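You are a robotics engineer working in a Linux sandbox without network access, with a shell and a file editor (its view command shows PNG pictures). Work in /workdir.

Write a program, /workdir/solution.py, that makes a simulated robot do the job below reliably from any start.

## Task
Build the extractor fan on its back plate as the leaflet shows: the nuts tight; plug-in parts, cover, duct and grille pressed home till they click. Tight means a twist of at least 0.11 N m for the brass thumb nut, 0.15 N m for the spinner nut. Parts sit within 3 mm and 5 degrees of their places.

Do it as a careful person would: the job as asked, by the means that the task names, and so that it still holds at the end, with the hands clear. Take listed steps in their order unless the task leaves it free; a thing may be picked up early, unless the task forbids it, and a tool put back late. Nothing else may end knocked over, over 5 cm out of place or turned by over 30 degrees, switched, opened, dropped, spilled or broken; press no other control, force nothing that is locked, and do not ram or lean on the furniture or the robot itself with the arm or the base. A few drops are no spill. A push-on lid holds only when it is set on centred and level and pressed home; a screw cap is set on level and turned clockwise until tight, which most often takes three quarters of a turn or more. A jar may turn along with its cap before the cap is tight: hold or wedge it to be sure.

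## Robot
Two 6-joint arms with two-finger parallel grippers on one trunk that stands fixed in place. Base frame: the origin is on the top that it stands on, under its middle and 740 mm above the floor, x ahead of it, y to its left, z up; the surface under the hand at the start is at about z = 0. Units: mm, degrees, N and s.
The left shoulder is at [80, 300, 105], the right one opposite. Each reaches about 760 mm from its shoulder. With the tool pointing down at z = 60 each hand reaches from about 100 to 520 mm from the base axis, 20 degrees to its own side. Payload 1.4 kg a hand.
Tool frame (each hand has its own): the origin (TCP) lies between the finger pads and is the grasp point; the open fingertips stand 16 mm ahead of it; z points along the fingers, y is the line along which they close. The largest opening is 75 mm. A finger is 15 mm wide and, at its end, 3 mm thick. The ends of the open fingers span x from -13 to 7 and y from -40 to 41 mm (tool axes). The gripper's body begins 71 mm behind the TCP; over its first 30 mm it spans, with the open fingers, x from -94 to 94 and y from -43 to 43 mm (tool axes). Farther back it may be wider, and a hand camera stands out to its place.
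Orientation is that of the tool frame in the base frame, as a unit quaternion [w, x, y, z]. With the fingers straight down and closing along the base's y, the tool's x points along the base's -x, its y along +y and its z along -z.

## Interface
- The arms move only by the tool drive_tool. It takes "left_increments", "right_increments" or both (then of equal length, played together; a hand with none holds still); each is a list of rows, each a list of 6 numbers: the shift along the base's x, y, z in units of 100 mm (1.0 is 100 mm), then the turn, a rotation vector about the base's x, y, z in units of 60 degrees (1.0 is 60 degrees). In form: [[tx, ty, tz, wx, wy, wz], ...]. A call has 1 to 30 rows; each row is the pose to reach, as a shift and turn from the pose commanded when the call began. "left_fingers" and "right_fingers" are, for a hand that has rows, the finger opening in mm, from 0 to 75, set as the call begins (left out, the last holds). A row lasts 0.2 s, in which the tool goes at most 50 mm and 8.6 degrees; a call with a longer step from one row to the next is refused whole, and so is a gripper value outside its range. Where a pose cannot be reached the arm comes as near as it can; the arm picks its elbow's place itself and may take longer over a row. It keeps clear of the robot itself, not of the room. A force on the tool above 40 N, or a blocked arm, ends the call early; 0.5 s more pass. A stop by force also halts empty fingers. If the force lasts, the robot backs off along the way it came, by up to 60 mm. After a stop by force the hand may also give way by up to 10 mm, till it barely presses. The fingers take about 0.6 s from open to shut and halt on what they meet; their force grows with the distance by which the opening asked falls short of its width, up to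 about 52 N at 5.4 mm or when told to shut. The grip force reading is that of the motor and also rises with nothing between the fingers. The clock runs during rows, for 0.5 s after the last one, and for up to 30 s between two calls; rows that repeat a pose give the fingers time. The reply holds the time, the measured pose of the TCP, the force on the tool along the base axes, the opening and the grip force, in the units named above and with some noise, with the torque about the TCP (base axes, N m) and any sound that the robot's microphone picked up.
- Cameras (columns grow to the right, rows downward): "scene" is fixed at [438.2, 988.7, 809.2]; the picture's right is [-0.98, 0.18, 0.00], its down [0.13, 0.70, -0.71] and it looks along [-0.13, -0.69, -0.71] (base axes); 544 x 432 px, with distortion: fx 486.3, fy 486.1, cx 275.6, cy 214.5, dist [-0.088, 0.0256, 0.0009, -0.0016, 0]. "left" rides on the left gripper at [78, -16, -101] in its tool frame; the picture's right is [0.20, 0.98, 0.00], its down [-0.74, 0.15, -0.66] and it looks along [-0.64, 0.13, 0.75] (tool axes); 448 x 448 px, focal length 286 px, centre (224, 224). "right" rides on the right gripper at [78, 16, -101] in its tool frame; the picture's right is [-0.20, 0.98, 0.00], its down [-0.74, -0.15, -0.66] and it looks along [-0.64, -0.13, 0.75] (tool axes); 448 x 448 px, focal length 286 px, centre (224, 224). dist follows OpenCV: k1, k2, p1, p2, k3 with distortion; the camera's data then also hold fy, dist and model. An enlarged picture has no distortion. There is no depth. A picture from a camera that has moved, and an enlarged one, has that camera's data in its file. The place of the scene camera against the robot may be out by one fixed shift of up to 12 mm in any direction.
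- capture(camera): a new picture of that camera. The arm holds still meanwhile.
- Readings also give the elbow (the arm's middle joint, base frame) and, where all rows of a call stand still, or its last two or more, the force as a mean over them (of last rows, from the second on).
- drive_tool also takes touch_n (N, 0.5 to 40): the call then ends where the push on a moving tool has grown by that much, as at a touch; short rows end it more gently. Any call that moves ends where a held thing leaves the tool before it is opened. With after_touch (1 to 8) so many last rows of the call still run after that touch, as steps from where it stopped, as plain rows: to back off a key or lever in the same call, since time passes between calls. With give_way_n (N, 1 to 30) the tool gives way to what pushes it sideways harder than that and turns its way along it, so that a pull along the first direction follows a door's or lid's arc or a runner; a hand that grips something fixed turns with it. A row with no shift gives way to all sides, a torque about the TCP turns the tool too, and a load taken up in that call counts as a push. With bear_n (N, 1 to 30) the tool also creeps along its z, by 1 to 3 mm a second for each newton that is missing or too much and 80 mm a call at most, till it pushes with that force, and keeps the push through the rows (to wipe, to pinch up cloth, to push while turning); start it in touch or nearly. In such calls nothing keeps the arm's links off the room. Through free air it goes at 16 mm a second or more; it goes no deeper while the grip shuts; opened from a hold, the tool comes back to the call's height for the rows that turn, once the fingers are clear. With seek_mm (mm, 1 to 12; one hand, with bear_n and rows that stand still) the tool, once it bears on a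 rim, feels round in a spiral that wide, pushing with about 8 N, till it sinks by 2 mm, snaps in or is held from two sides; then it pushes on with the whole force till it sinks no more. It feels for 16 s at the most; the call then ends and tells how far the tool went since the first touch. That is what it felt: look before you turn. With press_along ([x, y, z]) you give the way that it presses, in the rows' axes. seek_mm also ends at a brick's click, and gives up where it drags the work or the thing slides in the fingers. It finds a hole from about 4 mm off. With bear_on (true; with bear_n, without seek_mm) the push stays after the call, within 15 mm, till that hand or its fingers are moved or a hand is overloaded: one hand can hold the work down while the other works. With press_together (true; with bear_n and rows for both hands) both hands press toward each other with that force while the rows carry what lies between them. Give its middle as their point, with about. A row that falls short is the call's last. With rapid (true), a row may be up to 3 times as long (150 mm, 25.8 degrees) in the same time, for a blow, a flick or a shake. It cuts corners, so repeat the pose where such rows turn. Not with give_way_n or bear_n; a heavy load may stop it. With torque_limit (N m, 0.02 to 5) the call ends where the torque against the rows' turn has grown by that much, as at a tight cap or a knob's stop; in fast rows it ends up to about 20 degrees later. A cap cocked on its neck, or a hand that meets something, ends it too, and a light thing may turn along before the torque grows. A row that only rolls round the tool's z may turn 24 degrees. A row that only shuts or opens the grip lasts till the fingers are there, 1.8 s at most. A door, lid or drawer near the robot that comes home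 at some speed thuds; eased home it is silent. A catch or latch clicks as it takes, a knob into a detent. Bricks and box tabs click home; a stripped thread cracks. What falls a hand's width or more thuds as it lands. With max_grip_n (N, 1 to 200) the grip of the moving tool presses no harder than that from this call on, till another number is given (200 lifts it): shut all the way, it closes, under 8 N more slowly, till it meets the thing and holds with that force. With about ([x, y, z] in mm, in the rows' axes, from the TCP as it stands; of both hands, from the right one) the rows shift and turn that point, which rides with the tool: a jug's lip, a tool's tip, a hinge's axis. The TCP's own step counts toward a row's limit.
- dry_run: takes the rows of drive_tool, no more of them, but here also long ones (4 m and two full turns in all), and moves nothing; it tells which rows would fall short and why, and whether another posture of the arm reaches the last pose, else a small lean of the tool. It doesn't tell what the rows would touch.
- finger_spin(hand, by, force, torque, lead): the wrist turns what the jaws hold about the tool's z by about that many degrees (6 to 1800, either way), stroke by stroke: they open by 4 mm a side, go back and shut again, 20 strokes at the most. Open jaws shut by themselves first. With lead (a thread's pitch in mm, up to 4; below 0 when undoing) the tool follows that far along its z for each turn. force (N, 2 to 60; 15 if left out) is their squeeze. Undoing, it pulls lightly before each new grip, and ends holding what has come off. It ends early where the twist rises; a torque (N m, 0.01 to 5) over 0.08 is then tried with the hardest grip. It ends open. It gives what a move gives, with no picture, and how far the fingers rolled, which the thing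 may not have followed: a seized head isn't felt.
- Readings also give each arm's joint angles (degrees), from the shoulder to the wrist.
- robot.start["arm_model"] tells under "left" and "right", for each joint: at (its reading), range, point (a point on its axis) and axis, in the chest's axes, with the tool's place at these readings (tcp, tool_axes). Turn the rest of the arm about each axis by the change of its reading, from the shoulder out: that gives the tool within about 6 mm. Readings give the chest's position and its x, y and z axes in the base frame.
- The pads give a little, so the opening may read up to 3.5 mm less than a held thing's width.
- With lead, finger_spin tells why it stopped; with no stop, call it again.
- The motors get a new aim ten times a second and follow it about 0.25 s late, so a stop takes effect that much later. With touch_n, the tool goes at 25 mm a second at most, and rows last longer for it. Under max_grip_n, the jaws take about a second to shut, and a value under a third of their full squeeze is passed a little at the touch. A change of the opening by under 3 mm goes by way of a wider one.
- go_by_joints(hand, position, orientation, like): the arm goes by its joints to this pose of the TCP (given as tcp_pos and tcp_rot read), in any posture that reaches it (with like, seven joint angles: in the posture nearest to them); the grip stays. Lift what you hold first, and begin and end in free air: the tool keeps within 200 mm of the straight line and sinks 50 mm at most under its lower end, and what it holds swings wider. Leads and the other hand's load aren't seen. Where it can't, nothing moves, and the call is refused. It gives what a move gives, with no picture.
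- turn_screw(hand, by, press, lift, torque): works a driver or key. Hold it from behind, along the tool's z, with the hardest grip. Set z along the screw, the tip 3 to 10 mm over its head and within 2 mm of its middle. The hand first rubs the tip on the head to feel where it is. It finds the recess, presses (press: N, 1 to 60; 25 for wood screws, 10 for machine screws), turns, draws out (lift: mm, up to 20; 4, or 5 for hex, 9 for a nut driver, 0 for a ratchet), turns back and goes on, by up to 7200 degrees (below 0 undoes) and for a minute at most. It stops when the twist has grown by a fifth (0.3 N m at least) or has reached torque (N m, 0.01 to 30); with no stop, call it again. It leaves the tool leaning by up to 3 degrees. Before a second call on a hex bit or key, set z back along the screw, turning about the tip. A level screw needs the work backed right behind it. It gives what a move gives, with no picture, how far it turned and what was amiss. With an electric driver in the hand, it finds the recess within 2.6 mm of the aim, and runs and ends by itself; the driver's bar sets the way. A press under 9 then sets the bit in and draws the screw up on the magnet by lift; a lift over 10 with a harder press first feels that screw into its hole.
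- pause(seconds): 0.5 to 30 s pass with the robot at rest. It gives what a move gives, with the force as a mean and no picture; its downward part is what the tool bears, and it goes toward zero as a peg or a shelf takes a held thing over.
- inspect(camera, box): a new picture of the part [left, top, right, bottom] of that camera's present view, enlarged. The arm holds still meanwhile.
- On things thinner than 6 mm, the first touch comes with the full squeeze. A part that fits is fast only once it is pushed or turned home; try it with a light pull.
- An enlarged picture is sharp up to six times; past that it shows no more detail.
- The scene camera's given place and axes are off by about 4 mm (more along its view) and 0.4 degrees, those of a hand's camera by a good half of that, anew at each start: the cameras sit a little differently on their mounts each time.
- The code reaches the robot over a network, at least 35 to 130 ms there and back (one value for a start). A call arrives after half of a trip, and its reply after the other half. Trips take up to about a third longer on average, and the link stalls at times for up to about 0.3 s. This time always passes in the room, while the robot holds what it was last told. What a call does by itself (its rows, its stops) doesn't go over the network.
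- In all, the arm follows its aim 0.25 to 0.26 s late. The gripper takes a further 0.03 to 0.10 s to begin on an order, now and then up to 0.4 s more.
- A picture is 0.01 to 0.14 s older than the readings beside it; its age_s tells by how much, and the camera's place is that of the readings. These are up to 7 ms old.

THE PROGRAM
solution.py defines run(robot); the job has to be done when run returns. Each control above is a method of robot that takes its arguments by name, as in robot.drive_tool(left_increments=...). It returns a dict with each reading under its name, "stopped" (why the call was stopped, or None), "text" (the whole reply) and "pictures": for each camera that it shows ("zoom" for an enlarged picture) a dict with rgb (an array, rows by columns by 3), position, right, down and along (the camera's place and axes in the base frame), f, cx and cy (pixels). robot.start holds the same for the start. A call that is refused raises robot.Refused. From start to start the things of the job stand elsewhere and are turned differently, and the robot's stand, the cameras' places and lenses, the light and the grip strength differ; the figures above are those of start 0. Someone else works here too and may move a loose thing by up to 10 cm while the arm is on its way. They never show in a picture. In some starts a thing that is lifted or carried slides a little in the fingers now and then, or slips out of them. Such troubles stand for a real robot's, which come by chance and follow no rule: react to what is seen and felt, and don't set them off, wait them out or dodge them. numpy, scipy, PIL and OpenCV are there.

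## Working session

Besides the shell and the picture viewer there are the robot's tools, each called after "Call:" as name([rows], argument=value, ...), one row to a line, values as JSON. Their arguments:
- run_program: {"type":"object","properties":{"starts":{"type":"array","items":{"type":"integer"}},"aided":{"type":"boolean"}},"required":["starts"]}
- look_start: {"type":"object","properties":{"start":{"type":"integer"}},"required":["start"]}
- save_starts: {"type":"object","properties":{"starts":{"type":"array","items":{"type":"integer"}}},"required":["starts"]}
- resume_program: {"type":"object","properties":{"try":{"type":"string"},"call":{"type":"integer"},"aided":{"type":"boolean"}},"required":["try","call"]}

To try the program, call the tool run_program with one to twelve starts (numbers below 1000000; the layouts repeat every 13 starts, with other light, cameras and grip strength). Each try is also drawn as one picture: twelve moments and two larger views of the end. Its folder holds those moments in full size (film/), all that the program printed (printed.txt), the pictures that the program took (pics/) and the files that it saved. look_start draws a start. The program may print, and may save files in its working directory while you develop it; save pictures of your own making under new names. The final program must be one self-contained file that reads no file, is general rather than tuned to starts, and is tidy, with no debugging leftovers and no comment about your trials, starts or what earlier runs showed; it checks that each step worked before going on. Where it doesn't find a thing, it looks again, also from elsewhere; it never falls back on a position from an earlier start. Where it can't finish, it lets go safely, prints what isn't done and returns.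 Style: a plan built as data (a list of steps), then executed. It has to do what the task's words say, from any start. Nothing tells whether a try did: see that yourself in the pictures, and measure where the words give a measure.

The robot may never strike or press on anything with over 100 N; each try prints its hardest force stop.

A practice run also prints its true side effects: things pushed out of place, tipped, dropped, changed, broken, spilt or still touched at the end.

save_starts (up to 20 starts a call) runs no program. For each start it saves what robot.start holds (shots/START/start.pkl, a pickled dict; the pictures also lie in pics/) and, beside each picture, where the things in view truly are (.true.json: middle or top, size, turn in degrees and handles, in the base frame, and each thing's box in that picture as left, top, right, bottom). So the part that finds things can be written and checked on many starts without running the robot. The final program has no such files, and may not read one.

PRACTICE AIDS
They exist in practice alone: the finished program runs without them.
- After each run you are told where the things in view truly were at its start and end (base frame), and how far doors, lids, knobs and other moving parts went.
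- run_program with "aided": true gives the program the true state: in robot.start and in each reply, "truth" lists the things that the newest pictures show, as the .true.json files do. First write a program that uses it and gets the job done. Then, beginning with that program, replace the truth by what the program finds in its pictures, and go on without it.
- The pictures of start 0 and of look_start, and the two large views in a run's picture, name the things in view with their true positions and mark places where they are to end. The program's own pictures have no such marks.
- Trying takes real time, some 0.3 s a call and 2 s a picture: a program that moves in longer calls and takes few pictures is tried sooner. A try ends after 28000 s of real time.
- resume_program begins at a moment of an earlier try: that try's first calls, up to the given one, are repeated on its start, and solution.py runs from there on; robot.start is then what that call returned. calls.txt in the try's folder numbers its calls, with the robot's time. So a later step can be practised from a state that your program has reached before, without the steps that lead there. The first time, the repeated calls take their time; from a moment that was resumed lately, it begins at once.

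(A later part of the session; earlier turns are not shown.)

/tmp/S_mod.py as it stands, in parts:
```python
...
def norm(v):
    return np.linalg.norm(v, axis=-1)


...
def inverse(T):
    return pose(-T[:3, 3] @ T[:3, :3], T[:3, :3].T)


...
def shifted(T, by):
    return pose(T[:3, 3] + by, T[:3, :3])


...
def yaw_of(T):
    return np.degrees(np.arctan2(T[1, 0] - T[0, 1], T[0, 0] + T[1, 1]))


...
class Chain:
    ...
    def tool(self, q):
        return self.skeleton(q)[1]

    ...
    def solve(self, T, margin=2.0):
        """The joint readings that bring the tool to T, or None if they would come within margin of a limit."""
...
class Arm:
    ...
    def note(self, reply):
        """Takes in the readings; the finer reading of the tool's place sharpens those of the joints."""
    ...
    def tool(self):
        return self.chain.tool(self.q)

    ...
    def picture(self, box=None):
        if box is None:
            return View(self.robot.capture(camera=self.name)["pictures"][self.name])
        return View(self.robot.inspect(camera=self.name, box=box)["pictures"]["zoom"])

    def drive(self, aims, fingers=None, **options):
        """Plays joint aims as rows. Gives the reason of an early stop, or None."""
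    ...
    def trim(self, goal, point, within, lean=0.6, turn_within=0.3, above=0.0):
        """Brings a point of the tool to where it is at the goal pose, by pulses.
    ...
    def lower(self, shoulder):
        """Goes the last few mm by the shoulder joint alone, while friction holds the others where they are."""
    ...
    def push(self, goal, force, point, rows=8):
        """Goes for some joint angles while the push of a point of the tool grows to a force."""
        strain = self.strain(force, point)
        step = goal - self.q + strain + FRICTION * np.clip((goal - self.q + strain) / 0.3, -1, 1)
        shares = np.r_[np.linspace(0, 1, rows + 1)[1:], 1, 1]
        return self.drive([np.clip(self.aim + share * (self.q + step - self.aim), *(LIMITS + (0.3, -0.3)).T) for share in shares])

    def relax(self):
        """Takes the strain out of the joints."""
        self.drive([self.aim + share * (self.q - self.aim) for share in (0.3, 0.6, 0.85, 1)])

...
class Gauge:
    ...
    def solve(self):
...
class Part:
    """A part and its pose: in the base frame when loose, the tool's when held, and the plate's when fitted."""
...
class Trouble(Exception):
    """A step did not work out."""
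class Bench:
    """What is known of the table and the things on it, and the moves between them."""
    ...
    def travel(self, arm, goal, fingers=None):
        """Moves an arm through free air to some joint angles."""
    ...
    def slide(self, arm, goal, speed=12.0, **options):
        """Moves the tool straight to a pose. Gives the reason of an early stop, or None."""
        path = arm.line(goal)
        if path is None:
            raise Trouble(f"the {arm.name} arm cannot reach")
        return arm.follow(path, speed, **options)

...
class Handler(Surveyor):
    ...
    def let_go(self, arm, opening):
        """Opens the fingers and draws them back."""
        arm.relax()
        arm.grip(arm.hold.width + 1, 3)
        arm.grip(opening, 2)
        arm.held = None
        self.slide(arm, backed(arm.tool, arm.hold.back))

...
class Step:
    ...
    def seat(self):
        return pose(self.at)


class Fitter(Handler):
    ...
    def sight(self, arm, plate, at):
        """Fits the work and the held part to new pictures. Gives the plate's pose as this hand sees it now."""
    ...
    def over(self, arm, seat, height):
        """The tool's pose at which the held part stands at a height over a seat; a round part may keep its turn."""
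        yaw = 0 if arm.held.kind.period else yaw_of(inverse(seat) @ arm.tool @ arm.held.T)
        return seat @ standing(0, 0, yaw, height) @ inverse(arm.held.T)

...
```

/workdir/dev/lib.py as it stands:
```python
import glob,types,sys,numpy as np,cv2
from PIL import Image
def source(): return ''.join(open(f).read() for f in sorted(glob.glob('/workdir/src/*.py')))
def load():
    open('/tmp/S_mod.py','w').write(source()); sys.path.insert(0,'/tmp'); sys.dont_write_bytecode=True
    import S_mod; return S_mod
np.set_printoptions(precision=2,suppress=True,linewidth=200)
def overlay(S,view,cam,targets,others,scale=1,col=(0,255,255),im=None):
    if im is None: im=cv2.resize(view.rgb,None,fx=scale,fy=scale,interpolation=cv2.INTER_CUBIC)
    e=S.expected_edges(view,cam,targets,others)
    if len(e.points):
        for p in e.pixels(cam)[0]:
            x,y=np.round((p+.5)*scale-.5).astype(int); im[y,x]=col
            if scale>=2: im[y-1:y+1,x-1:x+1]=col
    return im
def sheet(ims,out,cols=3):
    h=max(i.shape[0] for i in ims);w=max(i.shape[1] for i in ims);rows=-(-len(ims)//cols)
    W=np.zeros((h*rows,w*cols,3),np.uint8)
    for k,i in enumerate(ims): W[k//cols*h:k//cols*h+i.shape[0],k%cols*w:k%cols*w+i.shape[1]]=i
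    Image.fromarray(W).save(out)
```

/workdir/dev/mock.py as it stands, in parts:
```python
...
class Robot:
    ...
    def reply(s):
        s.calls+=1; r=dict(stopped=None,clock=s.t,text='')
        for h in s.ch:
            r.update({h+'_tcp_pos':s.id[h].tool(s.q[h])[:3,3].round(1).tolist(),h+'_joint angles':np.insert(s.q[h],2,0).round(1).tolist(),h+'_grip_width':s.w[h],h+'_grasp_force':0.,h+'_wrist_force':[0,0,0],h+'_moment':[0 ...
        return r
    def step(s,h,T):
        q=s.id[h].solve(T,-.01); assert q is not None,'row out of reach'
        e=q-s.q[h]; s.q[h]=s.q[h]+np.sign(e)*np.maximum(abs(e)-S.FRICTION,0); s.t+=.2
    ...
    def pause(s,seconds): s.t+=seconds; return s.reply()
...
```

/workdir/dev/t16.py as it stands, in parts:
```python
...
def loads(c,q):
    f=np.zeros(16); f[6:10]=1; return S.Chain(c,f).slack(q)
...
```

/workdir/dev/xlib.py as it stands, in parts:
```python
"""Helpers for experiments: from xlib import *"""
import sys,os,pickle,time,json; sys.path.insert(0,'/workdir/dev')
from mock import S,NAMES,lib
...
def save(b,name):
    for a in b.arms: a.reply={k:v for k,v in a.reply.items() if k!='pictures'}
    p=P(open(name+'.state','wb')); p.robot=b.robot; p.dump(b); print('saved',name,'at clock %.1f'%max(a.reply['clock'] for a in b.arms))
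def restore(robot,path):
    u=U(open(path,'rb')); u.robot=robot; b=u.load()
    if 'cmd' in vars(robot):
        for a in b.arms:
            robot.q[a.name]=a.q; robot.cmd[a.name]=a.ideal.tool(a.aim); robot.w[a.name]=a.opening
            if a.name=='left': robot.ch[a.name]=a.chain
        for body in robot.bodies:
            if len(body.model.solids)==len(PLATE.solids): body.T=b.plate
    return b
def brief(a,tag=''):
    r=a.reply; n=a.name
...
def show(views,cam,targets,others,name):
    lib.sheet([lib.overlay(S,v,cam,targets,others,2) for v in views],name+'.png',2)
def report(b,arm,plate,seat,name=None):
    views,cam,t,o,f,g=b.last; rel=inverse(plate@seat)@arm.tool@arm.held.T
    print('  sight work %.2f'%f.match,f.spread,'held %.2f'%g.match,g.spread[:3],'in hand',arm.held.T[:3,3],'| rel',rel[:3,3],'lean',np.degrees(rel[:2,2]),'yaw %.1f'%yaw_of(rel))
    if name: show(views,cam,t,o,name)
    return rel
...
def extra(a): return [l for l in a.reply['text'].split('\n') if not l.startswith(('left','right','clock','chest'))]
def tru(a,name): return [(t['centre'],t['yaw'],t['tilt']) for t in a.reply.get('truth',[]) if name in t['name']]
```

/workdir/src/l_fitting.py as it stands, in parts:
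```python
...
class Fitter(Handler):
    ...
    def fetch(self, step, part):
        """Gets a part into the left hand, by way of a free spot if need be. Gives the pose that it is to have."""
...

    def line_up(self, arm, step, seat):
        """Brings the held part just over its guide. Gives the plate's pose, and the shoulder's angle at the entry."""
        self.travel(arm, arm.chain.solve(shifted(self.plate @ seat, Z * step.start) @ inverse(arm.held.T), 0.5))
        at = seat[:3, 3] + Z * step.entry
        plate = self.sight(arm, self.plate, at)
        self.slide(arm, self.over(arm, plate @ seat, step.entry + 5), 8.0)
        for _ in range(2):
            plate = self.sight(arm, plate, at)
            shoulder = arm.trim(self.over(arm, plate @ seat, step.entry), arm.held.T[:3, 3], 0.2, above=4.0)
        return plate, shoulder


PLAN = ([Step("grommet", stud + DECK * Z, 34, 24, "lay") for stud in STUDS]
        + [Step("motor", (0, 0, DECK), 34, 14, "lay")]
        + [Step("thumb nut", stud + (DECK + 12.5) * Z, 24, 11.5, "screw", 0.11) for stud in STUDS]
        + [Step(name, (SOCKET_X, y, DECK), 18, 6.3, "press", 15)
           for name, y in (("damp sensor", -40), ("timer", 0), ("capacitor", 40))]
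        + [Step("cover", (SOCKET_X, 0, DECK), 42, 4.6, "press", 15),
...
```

```bash
cd /workdir && cat runs/019_start4/calls.txt | tail -24 | tr '\n' ';'; python - <<'E'
import json,numpy as np
np.set_printoptions(precision=2,suppress=True,linewidth=200)
for l in open('runs/019_start4/pulses.txt'):
    n,q,s,d,st,h=json.loads(l); print(np.array(s),np.array(d),h)
E
```

```text
45 125.9 s drive_tool;46 128.0 s drive_tool;47 131.9 s drive_tool;48 132.0 s capture;49 132.1 s inspect;50 134.1 s drive_tool;51 134.2 s capture;52 134.3 s inspect;53 135.5 s drive_tool;54 136.6 s drive_tool;55 137.6 s drive_tool;56 137.7 s capture;57 137.8 s inspect;58 139.0 s drive_tool;59 140.1 s drive_tool;60 141.1 s drive_tool;61 142.2 s drive_tool;62 143.2 s drive_tool;63 144.2 s drive_tool;64 145.2 s drive_tool;65 146.2 s drive_tool;66 148.8 s drive_tool;67 148.9 s capture;68 149.1 s inspect;[ 0.    0.    0.   -0.47  0.    0.  ] [-0.01  0.01  0.01 -0.6  -0.09 -0.1 ] None
[0.   0.   0.   0.11 0.19 0.  ] [-0.1  -0.02 -0.02  0.1   0.2  -0.  ] None
[0.   0.66 0.   0.   0.   0.  ] [ 0.08  1.26  0.07  0.02  0.01 -0.  ] None
[ 0.    0.    0.   -0.23  0.21 -0.  ] [ 0.04 -0.01 -0.04 -0.23  0.28  0.01] grommet
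[0.   0.   0.   0.05 0.   0.  ] [ 0.07 -0.02  0.02  0.03  0.02 -0.  ] grommet
[ 0.    0.    0.   -0.    0.14  0.  ] [ 0.02  0.   -0.01 -0.01  0.19  0.  ] grommet
[ 0.    0.    0.   -0.1  -0.29 -0.  ] [ 0.    0.01  0.02  0.02 -0.5  -0.  ] grommet
[ 0.    0.    0.   -0.14  0.22 -0.  ] [ 0.07 -0.03 -0.03 -0.22  0.21  0.1 ] grommet
[ 0.    0.    0.    0.11  0.16 -0.  ] [-0.04  0.02  0.01 -0.    0.17 -0.09] grommet
[ 0.    0.    0.    0.1  -0.11 -0.  ] [-0.03 -0.01  0.02  0.02 -0.09 -0.  ] grommet
[ 0.    0.    0.    0.06 -0.08 -0.  ] [ 0.06 -0.01  0.02  0.13 -0.08  0.09] grommet
[ 0.    0.    0.   -0.09  0.12 -0.  ] [-0.02 -0.01 -0.02 -0.12  0.11 -0.  ] grommet
[ 0.    0.    0.    0.05 -0.   -0.  ] [ 0.02 -0.01  0.01  0.12 -0.01 -0.1 ] grommet
[ 0.    0.    0.   -0.09  0.04  0.  ] [-0.01  0.   -0.01 -0.11  0.    0.1 ] grommet
```

View /workdir/runs/019_start4/b0.png

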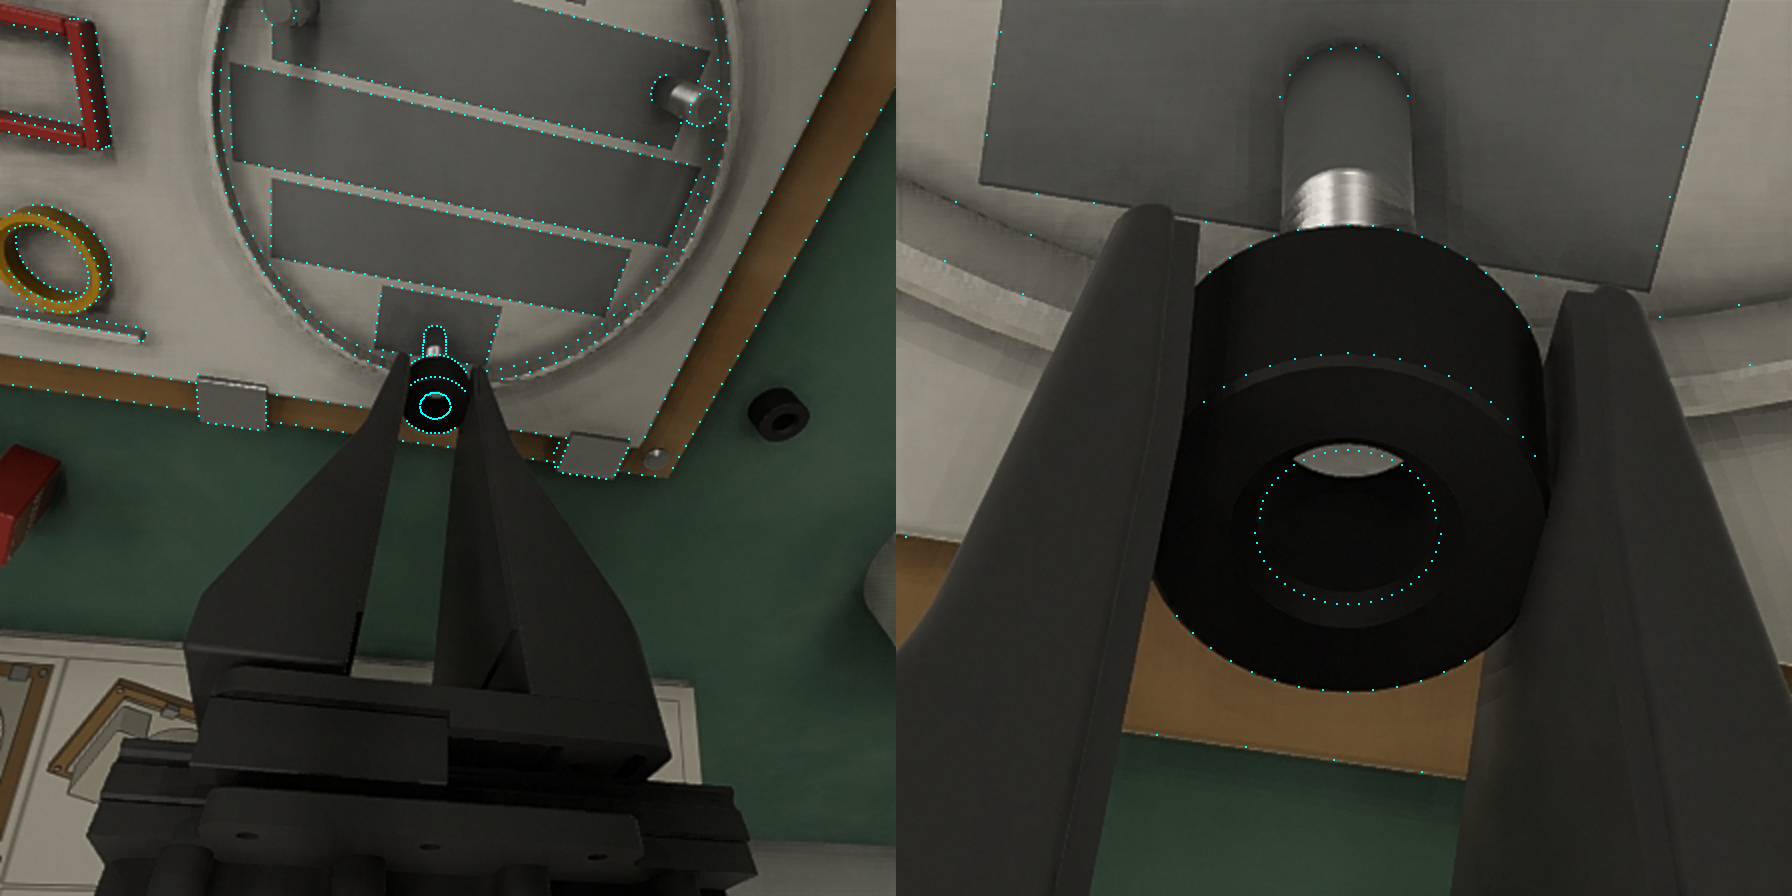

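```bash
cd /workdir && cat > solution.py <<'E'
import sys; sys.path.insert(0,'/workdir/dev')
from xlib import *
def run(robot):
    b=restore(robot,'/workdir/runs/019_start4/stuck.state'); L,R=b.arms
    st=PLAN[0]; seat=st.seat; plate=b.sight(L,b.plate,seat[:3,3]+Z*st.entry); report(b,L,plate,seat); print(L.q,L.aim)
    def rel(): return (inverse(plate@seat)@L.tool@L.held.T)[:3,3]
    q0=L.q
    for d in (1.0,1.4,1.8,2.2,2.6):
        L.drive([q0+np.eye(6)[1]*d]*2); print(d,L.q-q0,rel(),L.reply['left_wrist_force'],L.reply.get('left_mean force'))
    plate=b.sight(L,plate,seat[:3,3]+Z*st.entry); report(b,L,plate,seat,'b')
    for f in (1,3,6):
        L.push(L.chain.solve(b.over(L,plate@seat,0)),-f*Z,L.held.T[:3,3]); print(f,L.aim-L.q,rel(),L.reply['left_wrist_force'],L.reply['left_moment'],extra(L))
    plate=b.sight(L,plate,seat[:3,3]+Z*st.entry); report(b,L,plate,seat,'c'); print(tru(L,'grommet'))
    b.let_go(L,L.hold.width+8); b.fitted.append(Part(st.kind,seat)); save(b,f'done0'); L.picture()
E
```

```text
(no output)
```

Call:
resume_program(try="019_start4", call=68, aided=true)

```text
start 4: the program ran to its end; ended at 170 s after 19 calls; force stops 0; side effects: none; picture: runs/020_start4/film.png
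truly, at the start (base frame, mm): motor grommet middle [271.0, 340.0, 5.0], turned 106.0 degrees; motor grommet middle [439.0, 341.0, 5.0], turned 10.0 degrees; motor grommet middle [379.0, 416.0, 5.0], turned 18.0 degrees; fan motor middle [120.0, -8.0, 39.0], turned 154.0 degrees; impeller middle [459.0, -1.0, 15.0], turned 180.0 degrees; brass thumb nut middle [278.0, -38.0, 11.0], turned 77.0 degrees; brass thumb nut middle [280.0, -176.0, 11.0], turned 101.0 degrees; brass thumb nut middle [101.0, 134.0, 11.0], turned -10.0 degrees; spinner nut middle [345.0, -160.0, 10.0], turned 105.0 degrees; motor capacitor middle [280.0, 68.0, 16.0], turned 81.0 degrees; timer module middle [517.0, 86.0, 15.0], turned -21.0 degrees; damp sensor middle [633.0, -142.0, 13.0], turned -95.0 degrees; wiring cover middle [452.0, -134.0, 21.0], turned -93.0 degrees; fan duct middle [488.0, 490.0, 46.0], turned -9.0 degrees; fan grille middle [219.0, 571.0, 12.0], turned 62.0 degrees; fan leaflet middle [711.0, 186.0, 133.0], turned -89.0 degrees
truly, at the end (base frame, mm): motor grommet middle [423.0, 220.0, 23.0], turned 90.0 degrees; motor grommet middle [439.0, 341.0, 5.0], turned 10.0 degrees; motor grommet middle [379.0, 416.0, 5.0], turned 18.0 degrees; fan motor middle [120.0, -8.0, 39.0], turned 154.0 degrees; impeller middle [459.0, -1.0, 15.0], turned 180.0 degrees; brass thumb nut middle [278.0, -38.0, 11.0], turned 77.0 degrees; brass thumb nut middle [280.0, -176.0, 11.0], turned 101.0 degrees; brass thumb nut middle [101.0, 134.0, 11.0], turned -10.0 degrees; spinner nut middle [345.0, -160.0, 10.0], turned 105.0 degrees; motor capacitor middle [280.0, 68.0, 16.0], turned 81.0 degrees; timer module middle [517.0, 86.0, 15.0], turned -21.0 degrees; damp sensor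 middle [633.0, -142.0, 13.0], turned -95.0 degrees; wiring cover middle [452.0, -134.0, 21.0], turned -93.0 degrees; fan duct middle [488.0, 490.0, 46.0], turned -9.0 degrees; fan grille middle [219.0, 571.0, 12.0], turned 62.0 degrees; fan leaflet middle [711.0, 186.0, 133.0], turned -89.0 degrees
  sight work 0.91 [0.08 0.06 0.07 0.1  0.09 0.04] held 0.80 [0.35 0.12 0.5 ] in hand [ 0.11  0.09 15.72] | rel [-0.11 -1.86 24.43] lean [ 0.44 -0.13] yaw 179.7
[11.73 35.23 73.95 72.63 90.39  8.8 ] [11.76 35.94 73.92 72.63 90.42  8.89]
1.0 [-0.02  0.09 -0.05  0.16  0.01  0.1 ] [-0.31 -2.34 24.24] [-2.9, 0.9, 1.3] None
1.4 [-0.03  0.08  0.01  0.12  0.01  0.1 ] [-0.41 -2.48 24.05] [-3.2, -0.2, 0.3] None
1.8 [0.11 0.1  0.03 0.1  0.09 0.1 ] [ 0.23 -2.62 23.78] [-4.5, 1.5, 2.4] None
2.2 [-0.02  0.14  0.04 -0.02  0.01  0.1 ] [-0.22 -2.12 23.41] [-2.7, -0.2, 3.7] None
2.6 [-0.04  0.25  0.01 -0.06  0.01  0.1 ] [-0.32 -1.87 22.82] [-4.4, 0.5, 3.9] None
  sight work 0.92 [0.08 0.06 0.07 0.1  0.09 0.04] held 0.78 [0.37 0.13 0.52] in hand [ 0.16  0.09 15.67] | rel [ 0.   -1.35 23.74] lean [0.49 0.06] yaw 179.7
1 [-0.24  1.21  1.33 -1.51 -0.46 -0.42] [-0.04  0.02  1.14] [5.6, -1.8, 8.0] [0.01, -0.01, 0.04] []
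3 [ 0.06  1.66  1.59 -2.12  0.77  0.11] [ 0.28 -0.03  0.69] [2.4, -0.7, 7.8] [-0.03, -0.01, 0.0] []
6 [-0.03  2.39  1.9  -2.98  0.81 -0.13] [-0.38  0.06  0.11] [0.9, 0.3, 11.6] [0.0, 0.0, 0.02] []
  sight work 0.90 [0.07 0.05 0.07 0.1  0.07 0.05] held 0.91 [0.46 0.15 0.74] in hand [ 0.06  0.06 15.74] | rel [ 0.28 -0.66  0.5 ] lean [ 0.18 -0.87] yaw 179.8
[([424.0, 220.0, 23.0], 90.0, 2), ([439.0, 341.0, 5.0], 10.0, 0)]
saved done0 at clock 169.7
```

```bash
cd /workdir && python - <<'E'
s=open('dev/xlib.py').read()
s=s.replace("    return b\n","    r=robot.pause(seconds=0.5)\n    for a in b.arms:\n        q=a.q; a.note(r)\n        if abs(q-a.q).max()>.25: print('restore: q differs',a.name,a.q-q)\n    return b\n",1)
open('dev/xlib.py','w').write(s)
s=open('src/l_fitting.py').read()
old=s[s.index('    def line_up('):s.index('\n\nPLAN')]
new='''    def height(self, arm, seat):
        return (inverse(seat) @ arm.tool @ arm.held.T)[2, 3]

    def enter(self, arm, step, seat):
        """Sets the held part into its guide. Gives the plate's pose as the hand sees it there."""
        self.travel(arm, arm.chain.solve(shifted(self.plate @ seat, Z * step.start) @ inverse(arm.held.T), 0.5))
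        at = seat[:3, 3] + Z * step.entry
        plate = self.sight(arm, self.plate, at)
        for attempt in range(5):
            self.slide(arm, self.over(arm, plate @ seat, step.entry + 5), 8.0)
            for _ in range(2):
                plate = self.sight(arm, plate, at)
                shoulder = arm.trim(self.over(arm, plate @ seat, step.entry), arm.held.T[:3, 3], 0.25, above=4.0)
            arm.lower(shoulder + 1.3)
            plate = self.sight(arm, plate, at)
            self.debug('lowered', arm, plate, seat)
            arm.push(arm.chain.solve(self.over(arm, plate @ seat, max(0, step.entry - 6)), 0), -3 * Z, arm.held.T[:3, 3], 5)
            plate = self.sight(arm, plate, at)
            self.debug('pushed', arm, plate, seat)
            if self.height(arm, plate @ seat) < step.entry - 2.5:
                return plate
            arm.relax()
        raise Trouble(f"the {step.name} does not go in")

    def lay(self, arm, step, seat, plate):
        arm.push(arm.chain.solve(self.over(arm, plate @ seat, 0), 0), -3 * Z, arm.held.T[:3, 3], 4 + int(step.entry / 4))
        plate = self.sight(arm, plate, seat[:3, 3])
        self.debug('laid', arm, plate, seat)
'''
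s=s.replace(old,new)
open('src/l_fitting.py','w').write(s)
E
cat >> dev/xlib.py <<'E'
_n=[0]
def _debug(b,tag,arm,plate,seat):
    _n[0]+=1; views,cam,t,o,f,g=b.last; rel=inverse(plate@seat)@arm.tool@arm.held.T; r=arm.reply
    print('%2d %5.0fs %-8s m %.2f %.2f hand'%(_n[0],r['clock'],tag,f.match,g.match),arm.held.T[:3,3],'rel',rel[:3,3],'lean',np.degrees(rel[:2,2]).round(1),'yaw %.1f'%yaw_of(rel),'F',r[arm.name+'_wrist_force'],*extra(arm))
    show(views,cam,t,o,'d%02d'%_n[0])
Bench.debug=_debug
def nearest(b,st): return min([p for p in b.loose if p.kind is st.kind],key=lambda p:norm(p.T[:2,3]-(300,200)))
E
cat > solution.py <<'E'
import sys; sys.path.insert(0,'/workdir/dev')
from xlib import *
def run(robot):
    b=restore(robot,'/workdir/runs/020_start4/done0.state'); L,R=b.arms
    for n,st in list(enumerate(PLAN))[1:5]:
        seat=b.fetch(st,nearest(b,st)); print(st.name,'clock',L.reply['clock'],'w',L.opening); save(b,f'held{n}')
        plate=b.enter(L,st,seat) if n<4 else None
        if n==4: break
        b.lay(L,st,seat,plate)
        b.let_go(L,L.hold.width+8); b.fitted.append(Part(st.kind,seat)); save(b,f'done{n}')
    L.picture()
E
tail -3 runs/020_start4/calls.txt
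```

```text
85 167.7 s drive_tool
86 169.7 s drive_tool
87 169.8 s capture
```

Call:
resume_program(try="020_start4", call=86, aided=true)

```text
start 4: the program ran to its end; ended at 363 s after 145 calls; force stops 0; side effects: xf nut2 is still touched; picture: runs/021_start4/film.png
truly, at the start (base frame, mm): motor grommet middle [271.0, 340.0, 5.0], turned 106.0 degrees; motor grommet middle [439.0, 341.0, 5.0], turned 10.0 degrees; motor grommet middle [379.0, 416.0, 5.0], turned 18.0 degrees; fan motor middle [120.0, -8.0, 39.0], turned 154.0 degrees; impeller middle [459.0, -1.0, 15.0], turned 180.0 degrees; brass thumb nut middle [278.0, -38.0, 11.0], turned 77.0 degrees; brass thumb nut middle [280.0, -176.0, 11.0], turned 101.0 degrees; brass thumb nut middle [101.0, 134.0, 11.0], turned -10.0 degrees; spinner nut middle [345.0, -160.0, 10.0], turned 105.0 degrees; motor capacitor middle [280.0, 68.0, 16.0], turned 81.0 degrees; timer module middle [517.0, 86.0, 15.0], turned -21.0 degrees; damp sensor middle [633.0, -142.0, 13.0], turned -95.0 degrees; wiring cover middle [452.0, -134.0, 21.0], turned -93.0 degrees; fan duct middle [488.0, 490.0, 46.0], turned -9.0 degrees; fan grille middle [219.0, 571.0, 12.0], turned 62.0 degrees; fan leaflet middle [711.0, 186.0, 133.0], turned -89.0 degrees
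truly, at the end (base frame, mm): motor grommet middle [357.0, 181.0, 23.0], turned 127.0 degrees; fan motor middle [391.0, 220.0, 59.0], turned -90.0 degrees; impeller middle [459.0, -1.0, 15.0], turned 180.0 degrees; brass thumb nut middle [278.0, -38.0, 11.0], turned 77.0 degrees; brass thumb nut middle [280.0, -176.0, 11.0], turned 101.0 degrees; brass thumb nut middle [101.0, 135.0, 38.0], turned -10.0 degrees; spinner nut middle [345.0, -160.0, 10.0], turned 105.0 degrees; motor capacitor middle [280.0, 68.0, 16.0], turned 81.0 degrees; timer module middle [517.0, 86.0, 15.0], turned -21.0 degrees; damp sensor middle [633.0, -142.0, 13.0], turned -95.0 degrees; wiring cover middle [452.0, -134.0, 21.0], turned -93.0 degrees; fan duct middle [488.0, 490.0, 46.0], turned -9.0 degrees; fan grille middle [219.0, 571.0, 12.0], turned 62.0 degrees
restore: q differs left [-0.03  0.12 -0.32  0.17  0.01  0.1 ]
grommet clock 187.8 w 14.5
saved held1 at clock 187.8
 1   211s lowered  m 0.91 0.67 hand [-0.23  0.11 15.72] rel [-0.62 -0.28 20.89] lean [0.8 0.4] yaw 0.7 F [-1.6, 0.1, 0.7]
 2   214s pushed   m 0.90 0.88 hand [-0.33  0.1  15.69] rel [ 0.1  -0.73 13.98] lean [-2.   0.4] yaw 0.7 F [1.8, -1.2, 1.5]
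 3   218s laid     m 0.91 0.82 hand [-0.21  0.05 15.48] rel [-0.42 -0.79  0.72] lean [-1.   0.1] yaw 0.5 F [-2.3, 1.3, 5.8]
saved done1 at clock 225.3
grommet clock 240.3 w 13.6
saved held2 at clock 240.3
 4   266s lowered  m 0.91 0.89 hand [ 0.64  0.15 17.68] rel [ 0.51  0.69 19.75] lean [-1.   0.3] yaw 0.1 F [-0.1, -0.1, 0.0]
 5   269s pushed   m 0.93 0.94 hand [ 0.65  0.15 17.6 ] rel [ 0.62  0.16 12.66] lean [-0.7  0.4] yaw 0.0 F [-1.0, -1.8, 2.1]
 6   274s laid     m 0.92 0.85 hand [ 0.73  0.15 17.57] rel [0.41 0.44 0.46] lean [-0.2 -0.7] yaw -0.1 F [0.9, -0.5, 8.4]
saved done2 at clock 280.9
motor clock 300.1 w 40.7
saved held3 at clock 300.1
 7   325s lowered  m 0.89 0.53 hand [ 0.4  -0.   31.94] rel [-0.34 -1.06  8.26] lean [-0.3  1.1] yaw 0.0 F [-2.9, 0.3, -0.9]
 8   328s pushed   m 0.89 0.59 hand [ 0.13  0.17 32.63] rel [-1.09 -0.59  1.04] lean [0.3 0.8] yaw -0.2 F [3.5, 0.5, -0.1]
 9   332s laid     m 0.88 0.67 hand [-1.12  0.49 33.88] rel [-1.9   0.3  -1.32] lean [ 0.6 -0.1] yaw 1.0 F [5.0, -0.1, 6.6]
saved done3 at clock 339.6
thumb nut clock 362.7 w 15.6
saved held4 at clock 362.7
```

View /workdir/runs/021_start4/d07.png

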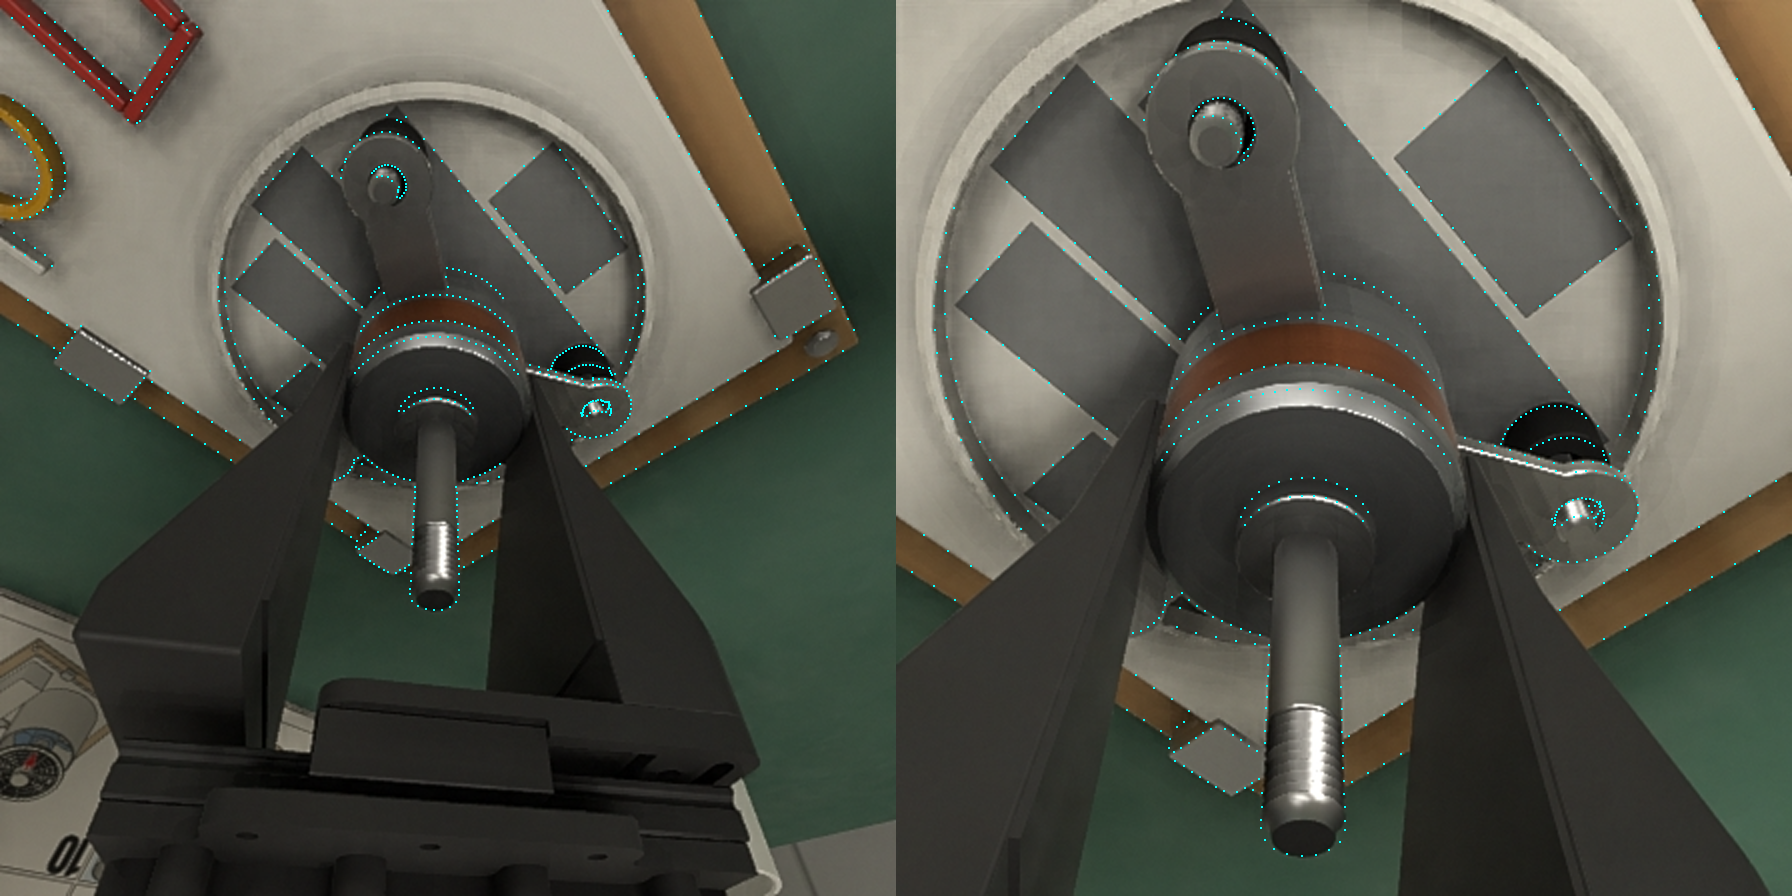

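```bash
cd /workdir && cat dev/dimfit.py dev/parts_par.py dev/t5.py; ls runs/021_start4/pics | tail -12; cat runs/021_start4/calls.txt | tail -30 | tr '\n' ';'
```

```text
from lib import *
def dimfit(S,build,D,free,groups,spans,prior=None,verbose=True):
    """groups: list of dict(views,cam,T,others); refines cams and D[free]"""
    D=dict(D); D0=dict(D)
    for span in spans:
        M=build(S,D); Ms=[build(S,{**D,k:D[k]+1e-3}) for k in free]
        n=len(free)+6*len(groups); Js=[];rs=[];ws=[];wd=[];no=[]
        for gi,g in enumerate(groups):
            cam=g['cam']; B=S.Body(M,g['T']); eye=cam[:3,3]
            P0=S.edge_points(B,eye)[0]; Pk=[S.edge_points(S.Body(m,g['T']),eye)[0] for m in Ms]
            for v in g['views']:
                e=S.expected_edges(v,cam,[B],g.get('others',[]))
                if not len(e.points): continue
                scale=v.f/np.median(S.norm(e.points-eye)); reach=np.clip(span*scale,2.5,40)
                seen,nr,clear=S.trace(e,cam,reach)
                res=lambda P,c=cam:((v.project(S.carry(S.inverse(c),P))-seen)*nr).sum(1)
                r=res(e.points); J=np.zeros((len(r),n))
                for k,P in enumerate(Pk):
                    if len(P)==len(P0):
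                        j=(res(P[e.source])-r)/1e-3; J[:,k]=np.where(abs(j)<50*scale,j,0)
                    elif verbose: print('skip',free[k])
                for k in range(6): J[:,len(free)+6*gi+k]=(res(e.points,cam@S.twist(np.eye(6)[k]*1e-3))-r)/1e-3
                Js.append(J);rs.append(r);ws.append(e.weight*clear);wd.append(np.full(len(r),reach));no.append(np.full(len(r),max(.5,.12*scale)))
        J,r,w,wd,no=map(np.concatenate,(Js,rs,ws,wd,no)); x=np.zeros(n)
        pri=np.r_[np.full(len(free),1/2.**2),np.concatenate([1/np.array(g.get('prior',[10,10,10,3,3,3]))**2 for g in groups])]
        for sh in(1,.7,.5,.35,.25):
            m=r+J@x; t=w/(1+(m/np.maximum(wd*sh,1.5*no))**2)**2/(4*no**2)
            H=J.T@(J*t[:,None])+np.diag(pri); x-=np.linalg.solve(H,J.T@(t*m)+pri*x)
        for k,name in enumerate(free): D[name]+=x[k]
        for gi,g in enumerate(groups): g['cam']=g['cam']@S.twist(x[len(free)+6*gi:][:6])
        m=r+J@x; match=(w*(abs(m)<2.5*no)).sum()/w.sum()
    sd=np.sqrt(np.diag(np.linalg.inv(H)))
    print('match %.2f'%match,' '.join('%s=%.2f(%.2f)'%(k,D[k],sd[i]) for i,k in enumerate(free)))
    return D
import numpy as np
from types import SimpleNamespace as N
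def grommet(S,d): d=N(**d); return S.Model([S.Round(d.r,0,d.h,S.BLACK,side=(20,20,20),bore=d.b,bevel=d.v,step=1)])
def nut(S,d): d=N(**d); return S.Model([S.Round(d.r0,0,d.z,S.BRASS,S.OLIVE,bevel=.4,step=1),S.Round(d.r,d.z,d.h,S.BRASS,S.OLIVE,bore=d.b,bevel=d.v,step=1)])
def spinner(S,d): d=N(**d); return S.Model([S.Round(d.r,0,d.z,S.GREY,(70,72,70),bevel=.5,step=1),S.Round(d.r1,d.z,d.h,S.GREY,S.GREY,top_radius=d.r2,bevel=.5,step=1)])
def cap(S,d): d=N(**d); return S.Model([S.Round(d.r,0,d.h,S.YELLOW,bevel=d.v,step=1),S.Round(d.r1,d.h-1,d.h+.1,(80,80,80),(80,80,80),step=1)])
def timer(S,d): d=N(**d); return S.Model([S.block((-d.x,d.x),(-d.y,d.y),(0,d.h),S.RED,bevel=d.v,step=1.3)])
def sensor(S,d): d=N(**d); return S.Model([S.block((-d.x,d.x),(-d.y,d.y),(0,d.h),S.BLACK,bevel=d.v,step=1.3)])
def cover(S,d): d=N(**d); return S.Model([S.block((-d.x,d.x),(-d.y,d.y),(0,d.h),S.WHITE,bevel=d.v)])
def duct(S,d): d=N(**d); return S.Model([S.Round(d.r,0,d.h,S.WHITE,bore=d.b,bevel=.5)])
def grille(S,d):
    d=N(**d); return S.Model([S.Round(d.rl,0,d.z0,S.WHITE,bore=d.b,bevel=.3),S.Round(d.r,d.z0,d.z1,S.WHITE,bore=d.b,bevel=.3),S.Round(d.k,d.z0,d.h,S.WHITE,bevel=1.)]+
        [S.Round(d.r0+k*d.rs+d.rw,d.z0,d.z2,S.WHITE,bore=d.r0+k*d.rs-d.rw,step=4) for k in range(4)])
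def motor(S,d):
    d=N(**d); s=[S.Round(d.r,0,d.c0,S.STEEL,(50,62,55),bevel=.5),S.Round(d.rc,d.c0,d.c1,S.COPPER,S.COPPER),S.Round(d.r,d.c1,d.hb,S.STEEL,(70,75,70),bevel=1.5),
       S.Round(d.rb,d.hb,d.hs,S.STEEL,bevel=.5),S.Round(d.rs,d.hs,d.h,S.STEEL,(80,88,80),bevel=.8)]
    for a in(90,210,330):
        s+=[S.Round(d.re,d.l0,d.l1,S.STEEL,at=d.lr*S.heading(a)[:2],bore=d.b,bevel=.3),S.block((15,d.lr-5),(-d.w,d.w),(d.l0,d.l1),S.STEEL,S.standing(0,0,a),bevel=.5)]
    return S.Model(s)
def impeller(S,d):
    d=N(**d); s=[S.Round(d.r,0,d.h,S.BLUE,bore=d.b,bevel=1.)]
    for a in range(0,360,60):
        s.append(S.block((15,d.R),(-d.w,d.w),(-d.t,d.t),S.BLUE,S.standing(0,0,a+d.a0,d.z)@S.pose(R=S.turn(S.X*d.p)),side=S.BLUE,bevel=.5))
    return S.Model(s)
PAR={'motor grommet':(grommet,dict(r=8,h=10,b=3.4,v=.6),'b v h'),'brass thumb nut':(nut,dict(r0=6,z=7,r=8.3,h=22,b=3.2,v=.5),'r0 z r b'),
'spinner nut':(spinner,dict(r=13,z=13,r1=12.5,r2=7.5,h=20),'z r1 r2 h'),'motor capacitor':(cap,dict(r=9,h=32,v=1.5,r1=7.5),'h v r1'),
'timer module':(timer,dict(x=14,y=8,h=30,v=.8),'y h v'),'damp sensor':(sensor,dict(x=10,y=9,h=26,v=.8),'y h v'),'wiring cover':(cover,dict(x=22,y=63,h=42,v=2),'x h v'),
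'fan duct':(duct,dict(r=62.5,h=92,b=59.5),'h b'),'fan grille':(grille,dict(rl=58.5,z0=5,z1=8,z2=8,r=62.5,b=54.5,k=17,h=24,r0=23.5,rs=8.5,rw=1.4),'z0 z1 z2 b k r0 rs rw rl'),
'fan motor':(motor,dict(r=21,rc=21.2,c0=16,c1=27,hb=34,rb=8.5,hs=38,rs=4,h=78,re=9,l0=10,l1=13,lr=44,b=3.6,w=7),'r rc c0 c1 hb rb hs rs re l0 l1 b w'),
'impeller':(impeller,dict(r=19,h=30,b=4.3,R=53,w=12.5,t=1,z=10,p=30,a0=0),'r b R w t z p')}
from dimfit import *; S=load()
import pickle,glob,json,sys
from parts_par import *
from cam import load as ld
T6={t['name']+str(t['centre'][0]):t for t in json.load(open('../shots/6/pics/000_scene.true.json'))['things']}
obs=[]
for f in sorted(glob.glob('../runs/009*/log.pkl')):
    obs+=[(t,p,'s') for t,p in pickle.load(open(f,'rb'))]
key={'grommet':'motor grommet278.0','nut':'brass thumb nut244.0','spinner':'spinner nut229.0','sensor':'damp sensor233.0','timer':'timer module504.0','grille':'fan grille303.0','duct':'fan duct501.0','cap':'motor capacitor267.0','motor':'fan motor374.0','impeller':'impeller510.0','cover':'wiring cover534.0'}
for n,h,r,p in pickle.load(open('../runs/007_start6/log.pkl','rb')):
    if n in key: obs.append((T6[key[n]],p[1],'h'))
for n,i in(('motor',17),('impeller',18),('nut',19),('spinner',19),('duct',20),('cover',21)):
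    f=f'../runs/002_start6/pics/0{i}_zoom.png'; p=json.load(open(f.replace('png','json'))); p['rgb']=np.array(Image.open(f).convert('RGB')); obs.append((T6[key[n]],p,'s'))
ims=[]
for name in PAR:
    if len(sys.argv)>1 and not any(a in name for a in sys.argv[1:]): continue
    build,D,free=PAR[name]; M=build(S,D); G=[]
    for t,p,kind in obs:
        if t['name']!=name: continue
        v=S.View(p); best=None
        for off in([0,0],[0,-11])[:2 if 'fan motor' in name else 1]:
          for dy in(0,30)[:2 if name=='impeller' else 1]:
            T=S.standing(*t['centre'][:2],t['yaw']+dy)@S.pose([*off,0]); B=[S.Body(M,T)]; c=v.read
            if kind=='h' and p['position'][1]>100: c=S.pose(c[:3,3]+[-6,6,0],S.turn([0,4,-1.3])@c[:3,:3])
            e=S.expected_edges(v,c,B,[])
            if len(e.points)<20: continue
            sc=v.f/S.norm(c[:3,3]-T[:3,3])
            for span in(28*sc,4*sc):
                sh,m=S.best_shift(S.expected_edges(v,c,B,[]),c,span); c=c@S.pose([*(-sh/sc),0])
            fr=S.pose(B[0].middle,c[:3,:3])
            f=S.fit([v],c,B,[],fr,[5,5,10,2,2,2] if kind=='h' else [5,5,5,.3,.3,.5],[3,2,1.5,1])
            if best is None or f.match>best[0]: best=(f.match,S.inverse(f.move)@c,T,off,dy)
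        if best and best[0]>.4: G.append(dict(views=[v],cam=best[1],T=best[2],prior=[2,2,2,.6,.6,.6] if kind=='h' else [3,3,1,.1,.1,.1]))
        print('   ',name,kind,best and ('%.2f'%best[0],best[3:]),end=';')
    print(); D=dimfit(S,build,D,free.split(),G,[2.5,2,1.5,1.5,1,1,.7,.7],verbose=False)
    for g in G[:1]+G[-2:]:
        im=overlay(S,g['views'][0],g['cam'],[S.Body(build(S,D),g['T'])],[],2); ims.append(cv2.resize(im,None,fx=.37,fy=.37,interpolation=cv2.INTER_AREA))
sheet(ims,'/tmp/a.png',3 if len(ims)<13 else 6)
245_left.json
245_left.png
246_zoom.json
246_zoom.png
248_left.json
248_left.png
249_zoom.json
249_zoom.png
256_zoom.json
256_zoom.png
270_left.json
270_left.png
202 323.2 s drive_tool;203 325.1 s drive_tool;204 325.2 s capture;205 325.3 s inspect;206 328.5 s drive_tool;207 328.6 s capture;208 328.7 s inspect;209 332.3 s drive_tool;210 332.4 s capture;211 332.6 s inspect;212 335.1 s drive_tool;213 336.3 s drive_tool;214 337.3 s drive_tool;215 339.6 s drive_tool;216 346.5 s drive_tool;217 346.6 s inspect;218 348.6 s drive_tool;219 349.7 s drive_tool;220 350.7 s drive_tool;221 351.7 s drive_tool;222 352.7 s drive_tool;223 353.8 s drive_tool;224 354.8 s drive_tool;225 355.8 s drive_tool;226 356.8 s drive_tool;227 357.8 s drive_tool;228 359.0 s drive_tool;229 360.7 s drive_tool;230 362.7 s drive_tool;231 362.8 s capture;
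```

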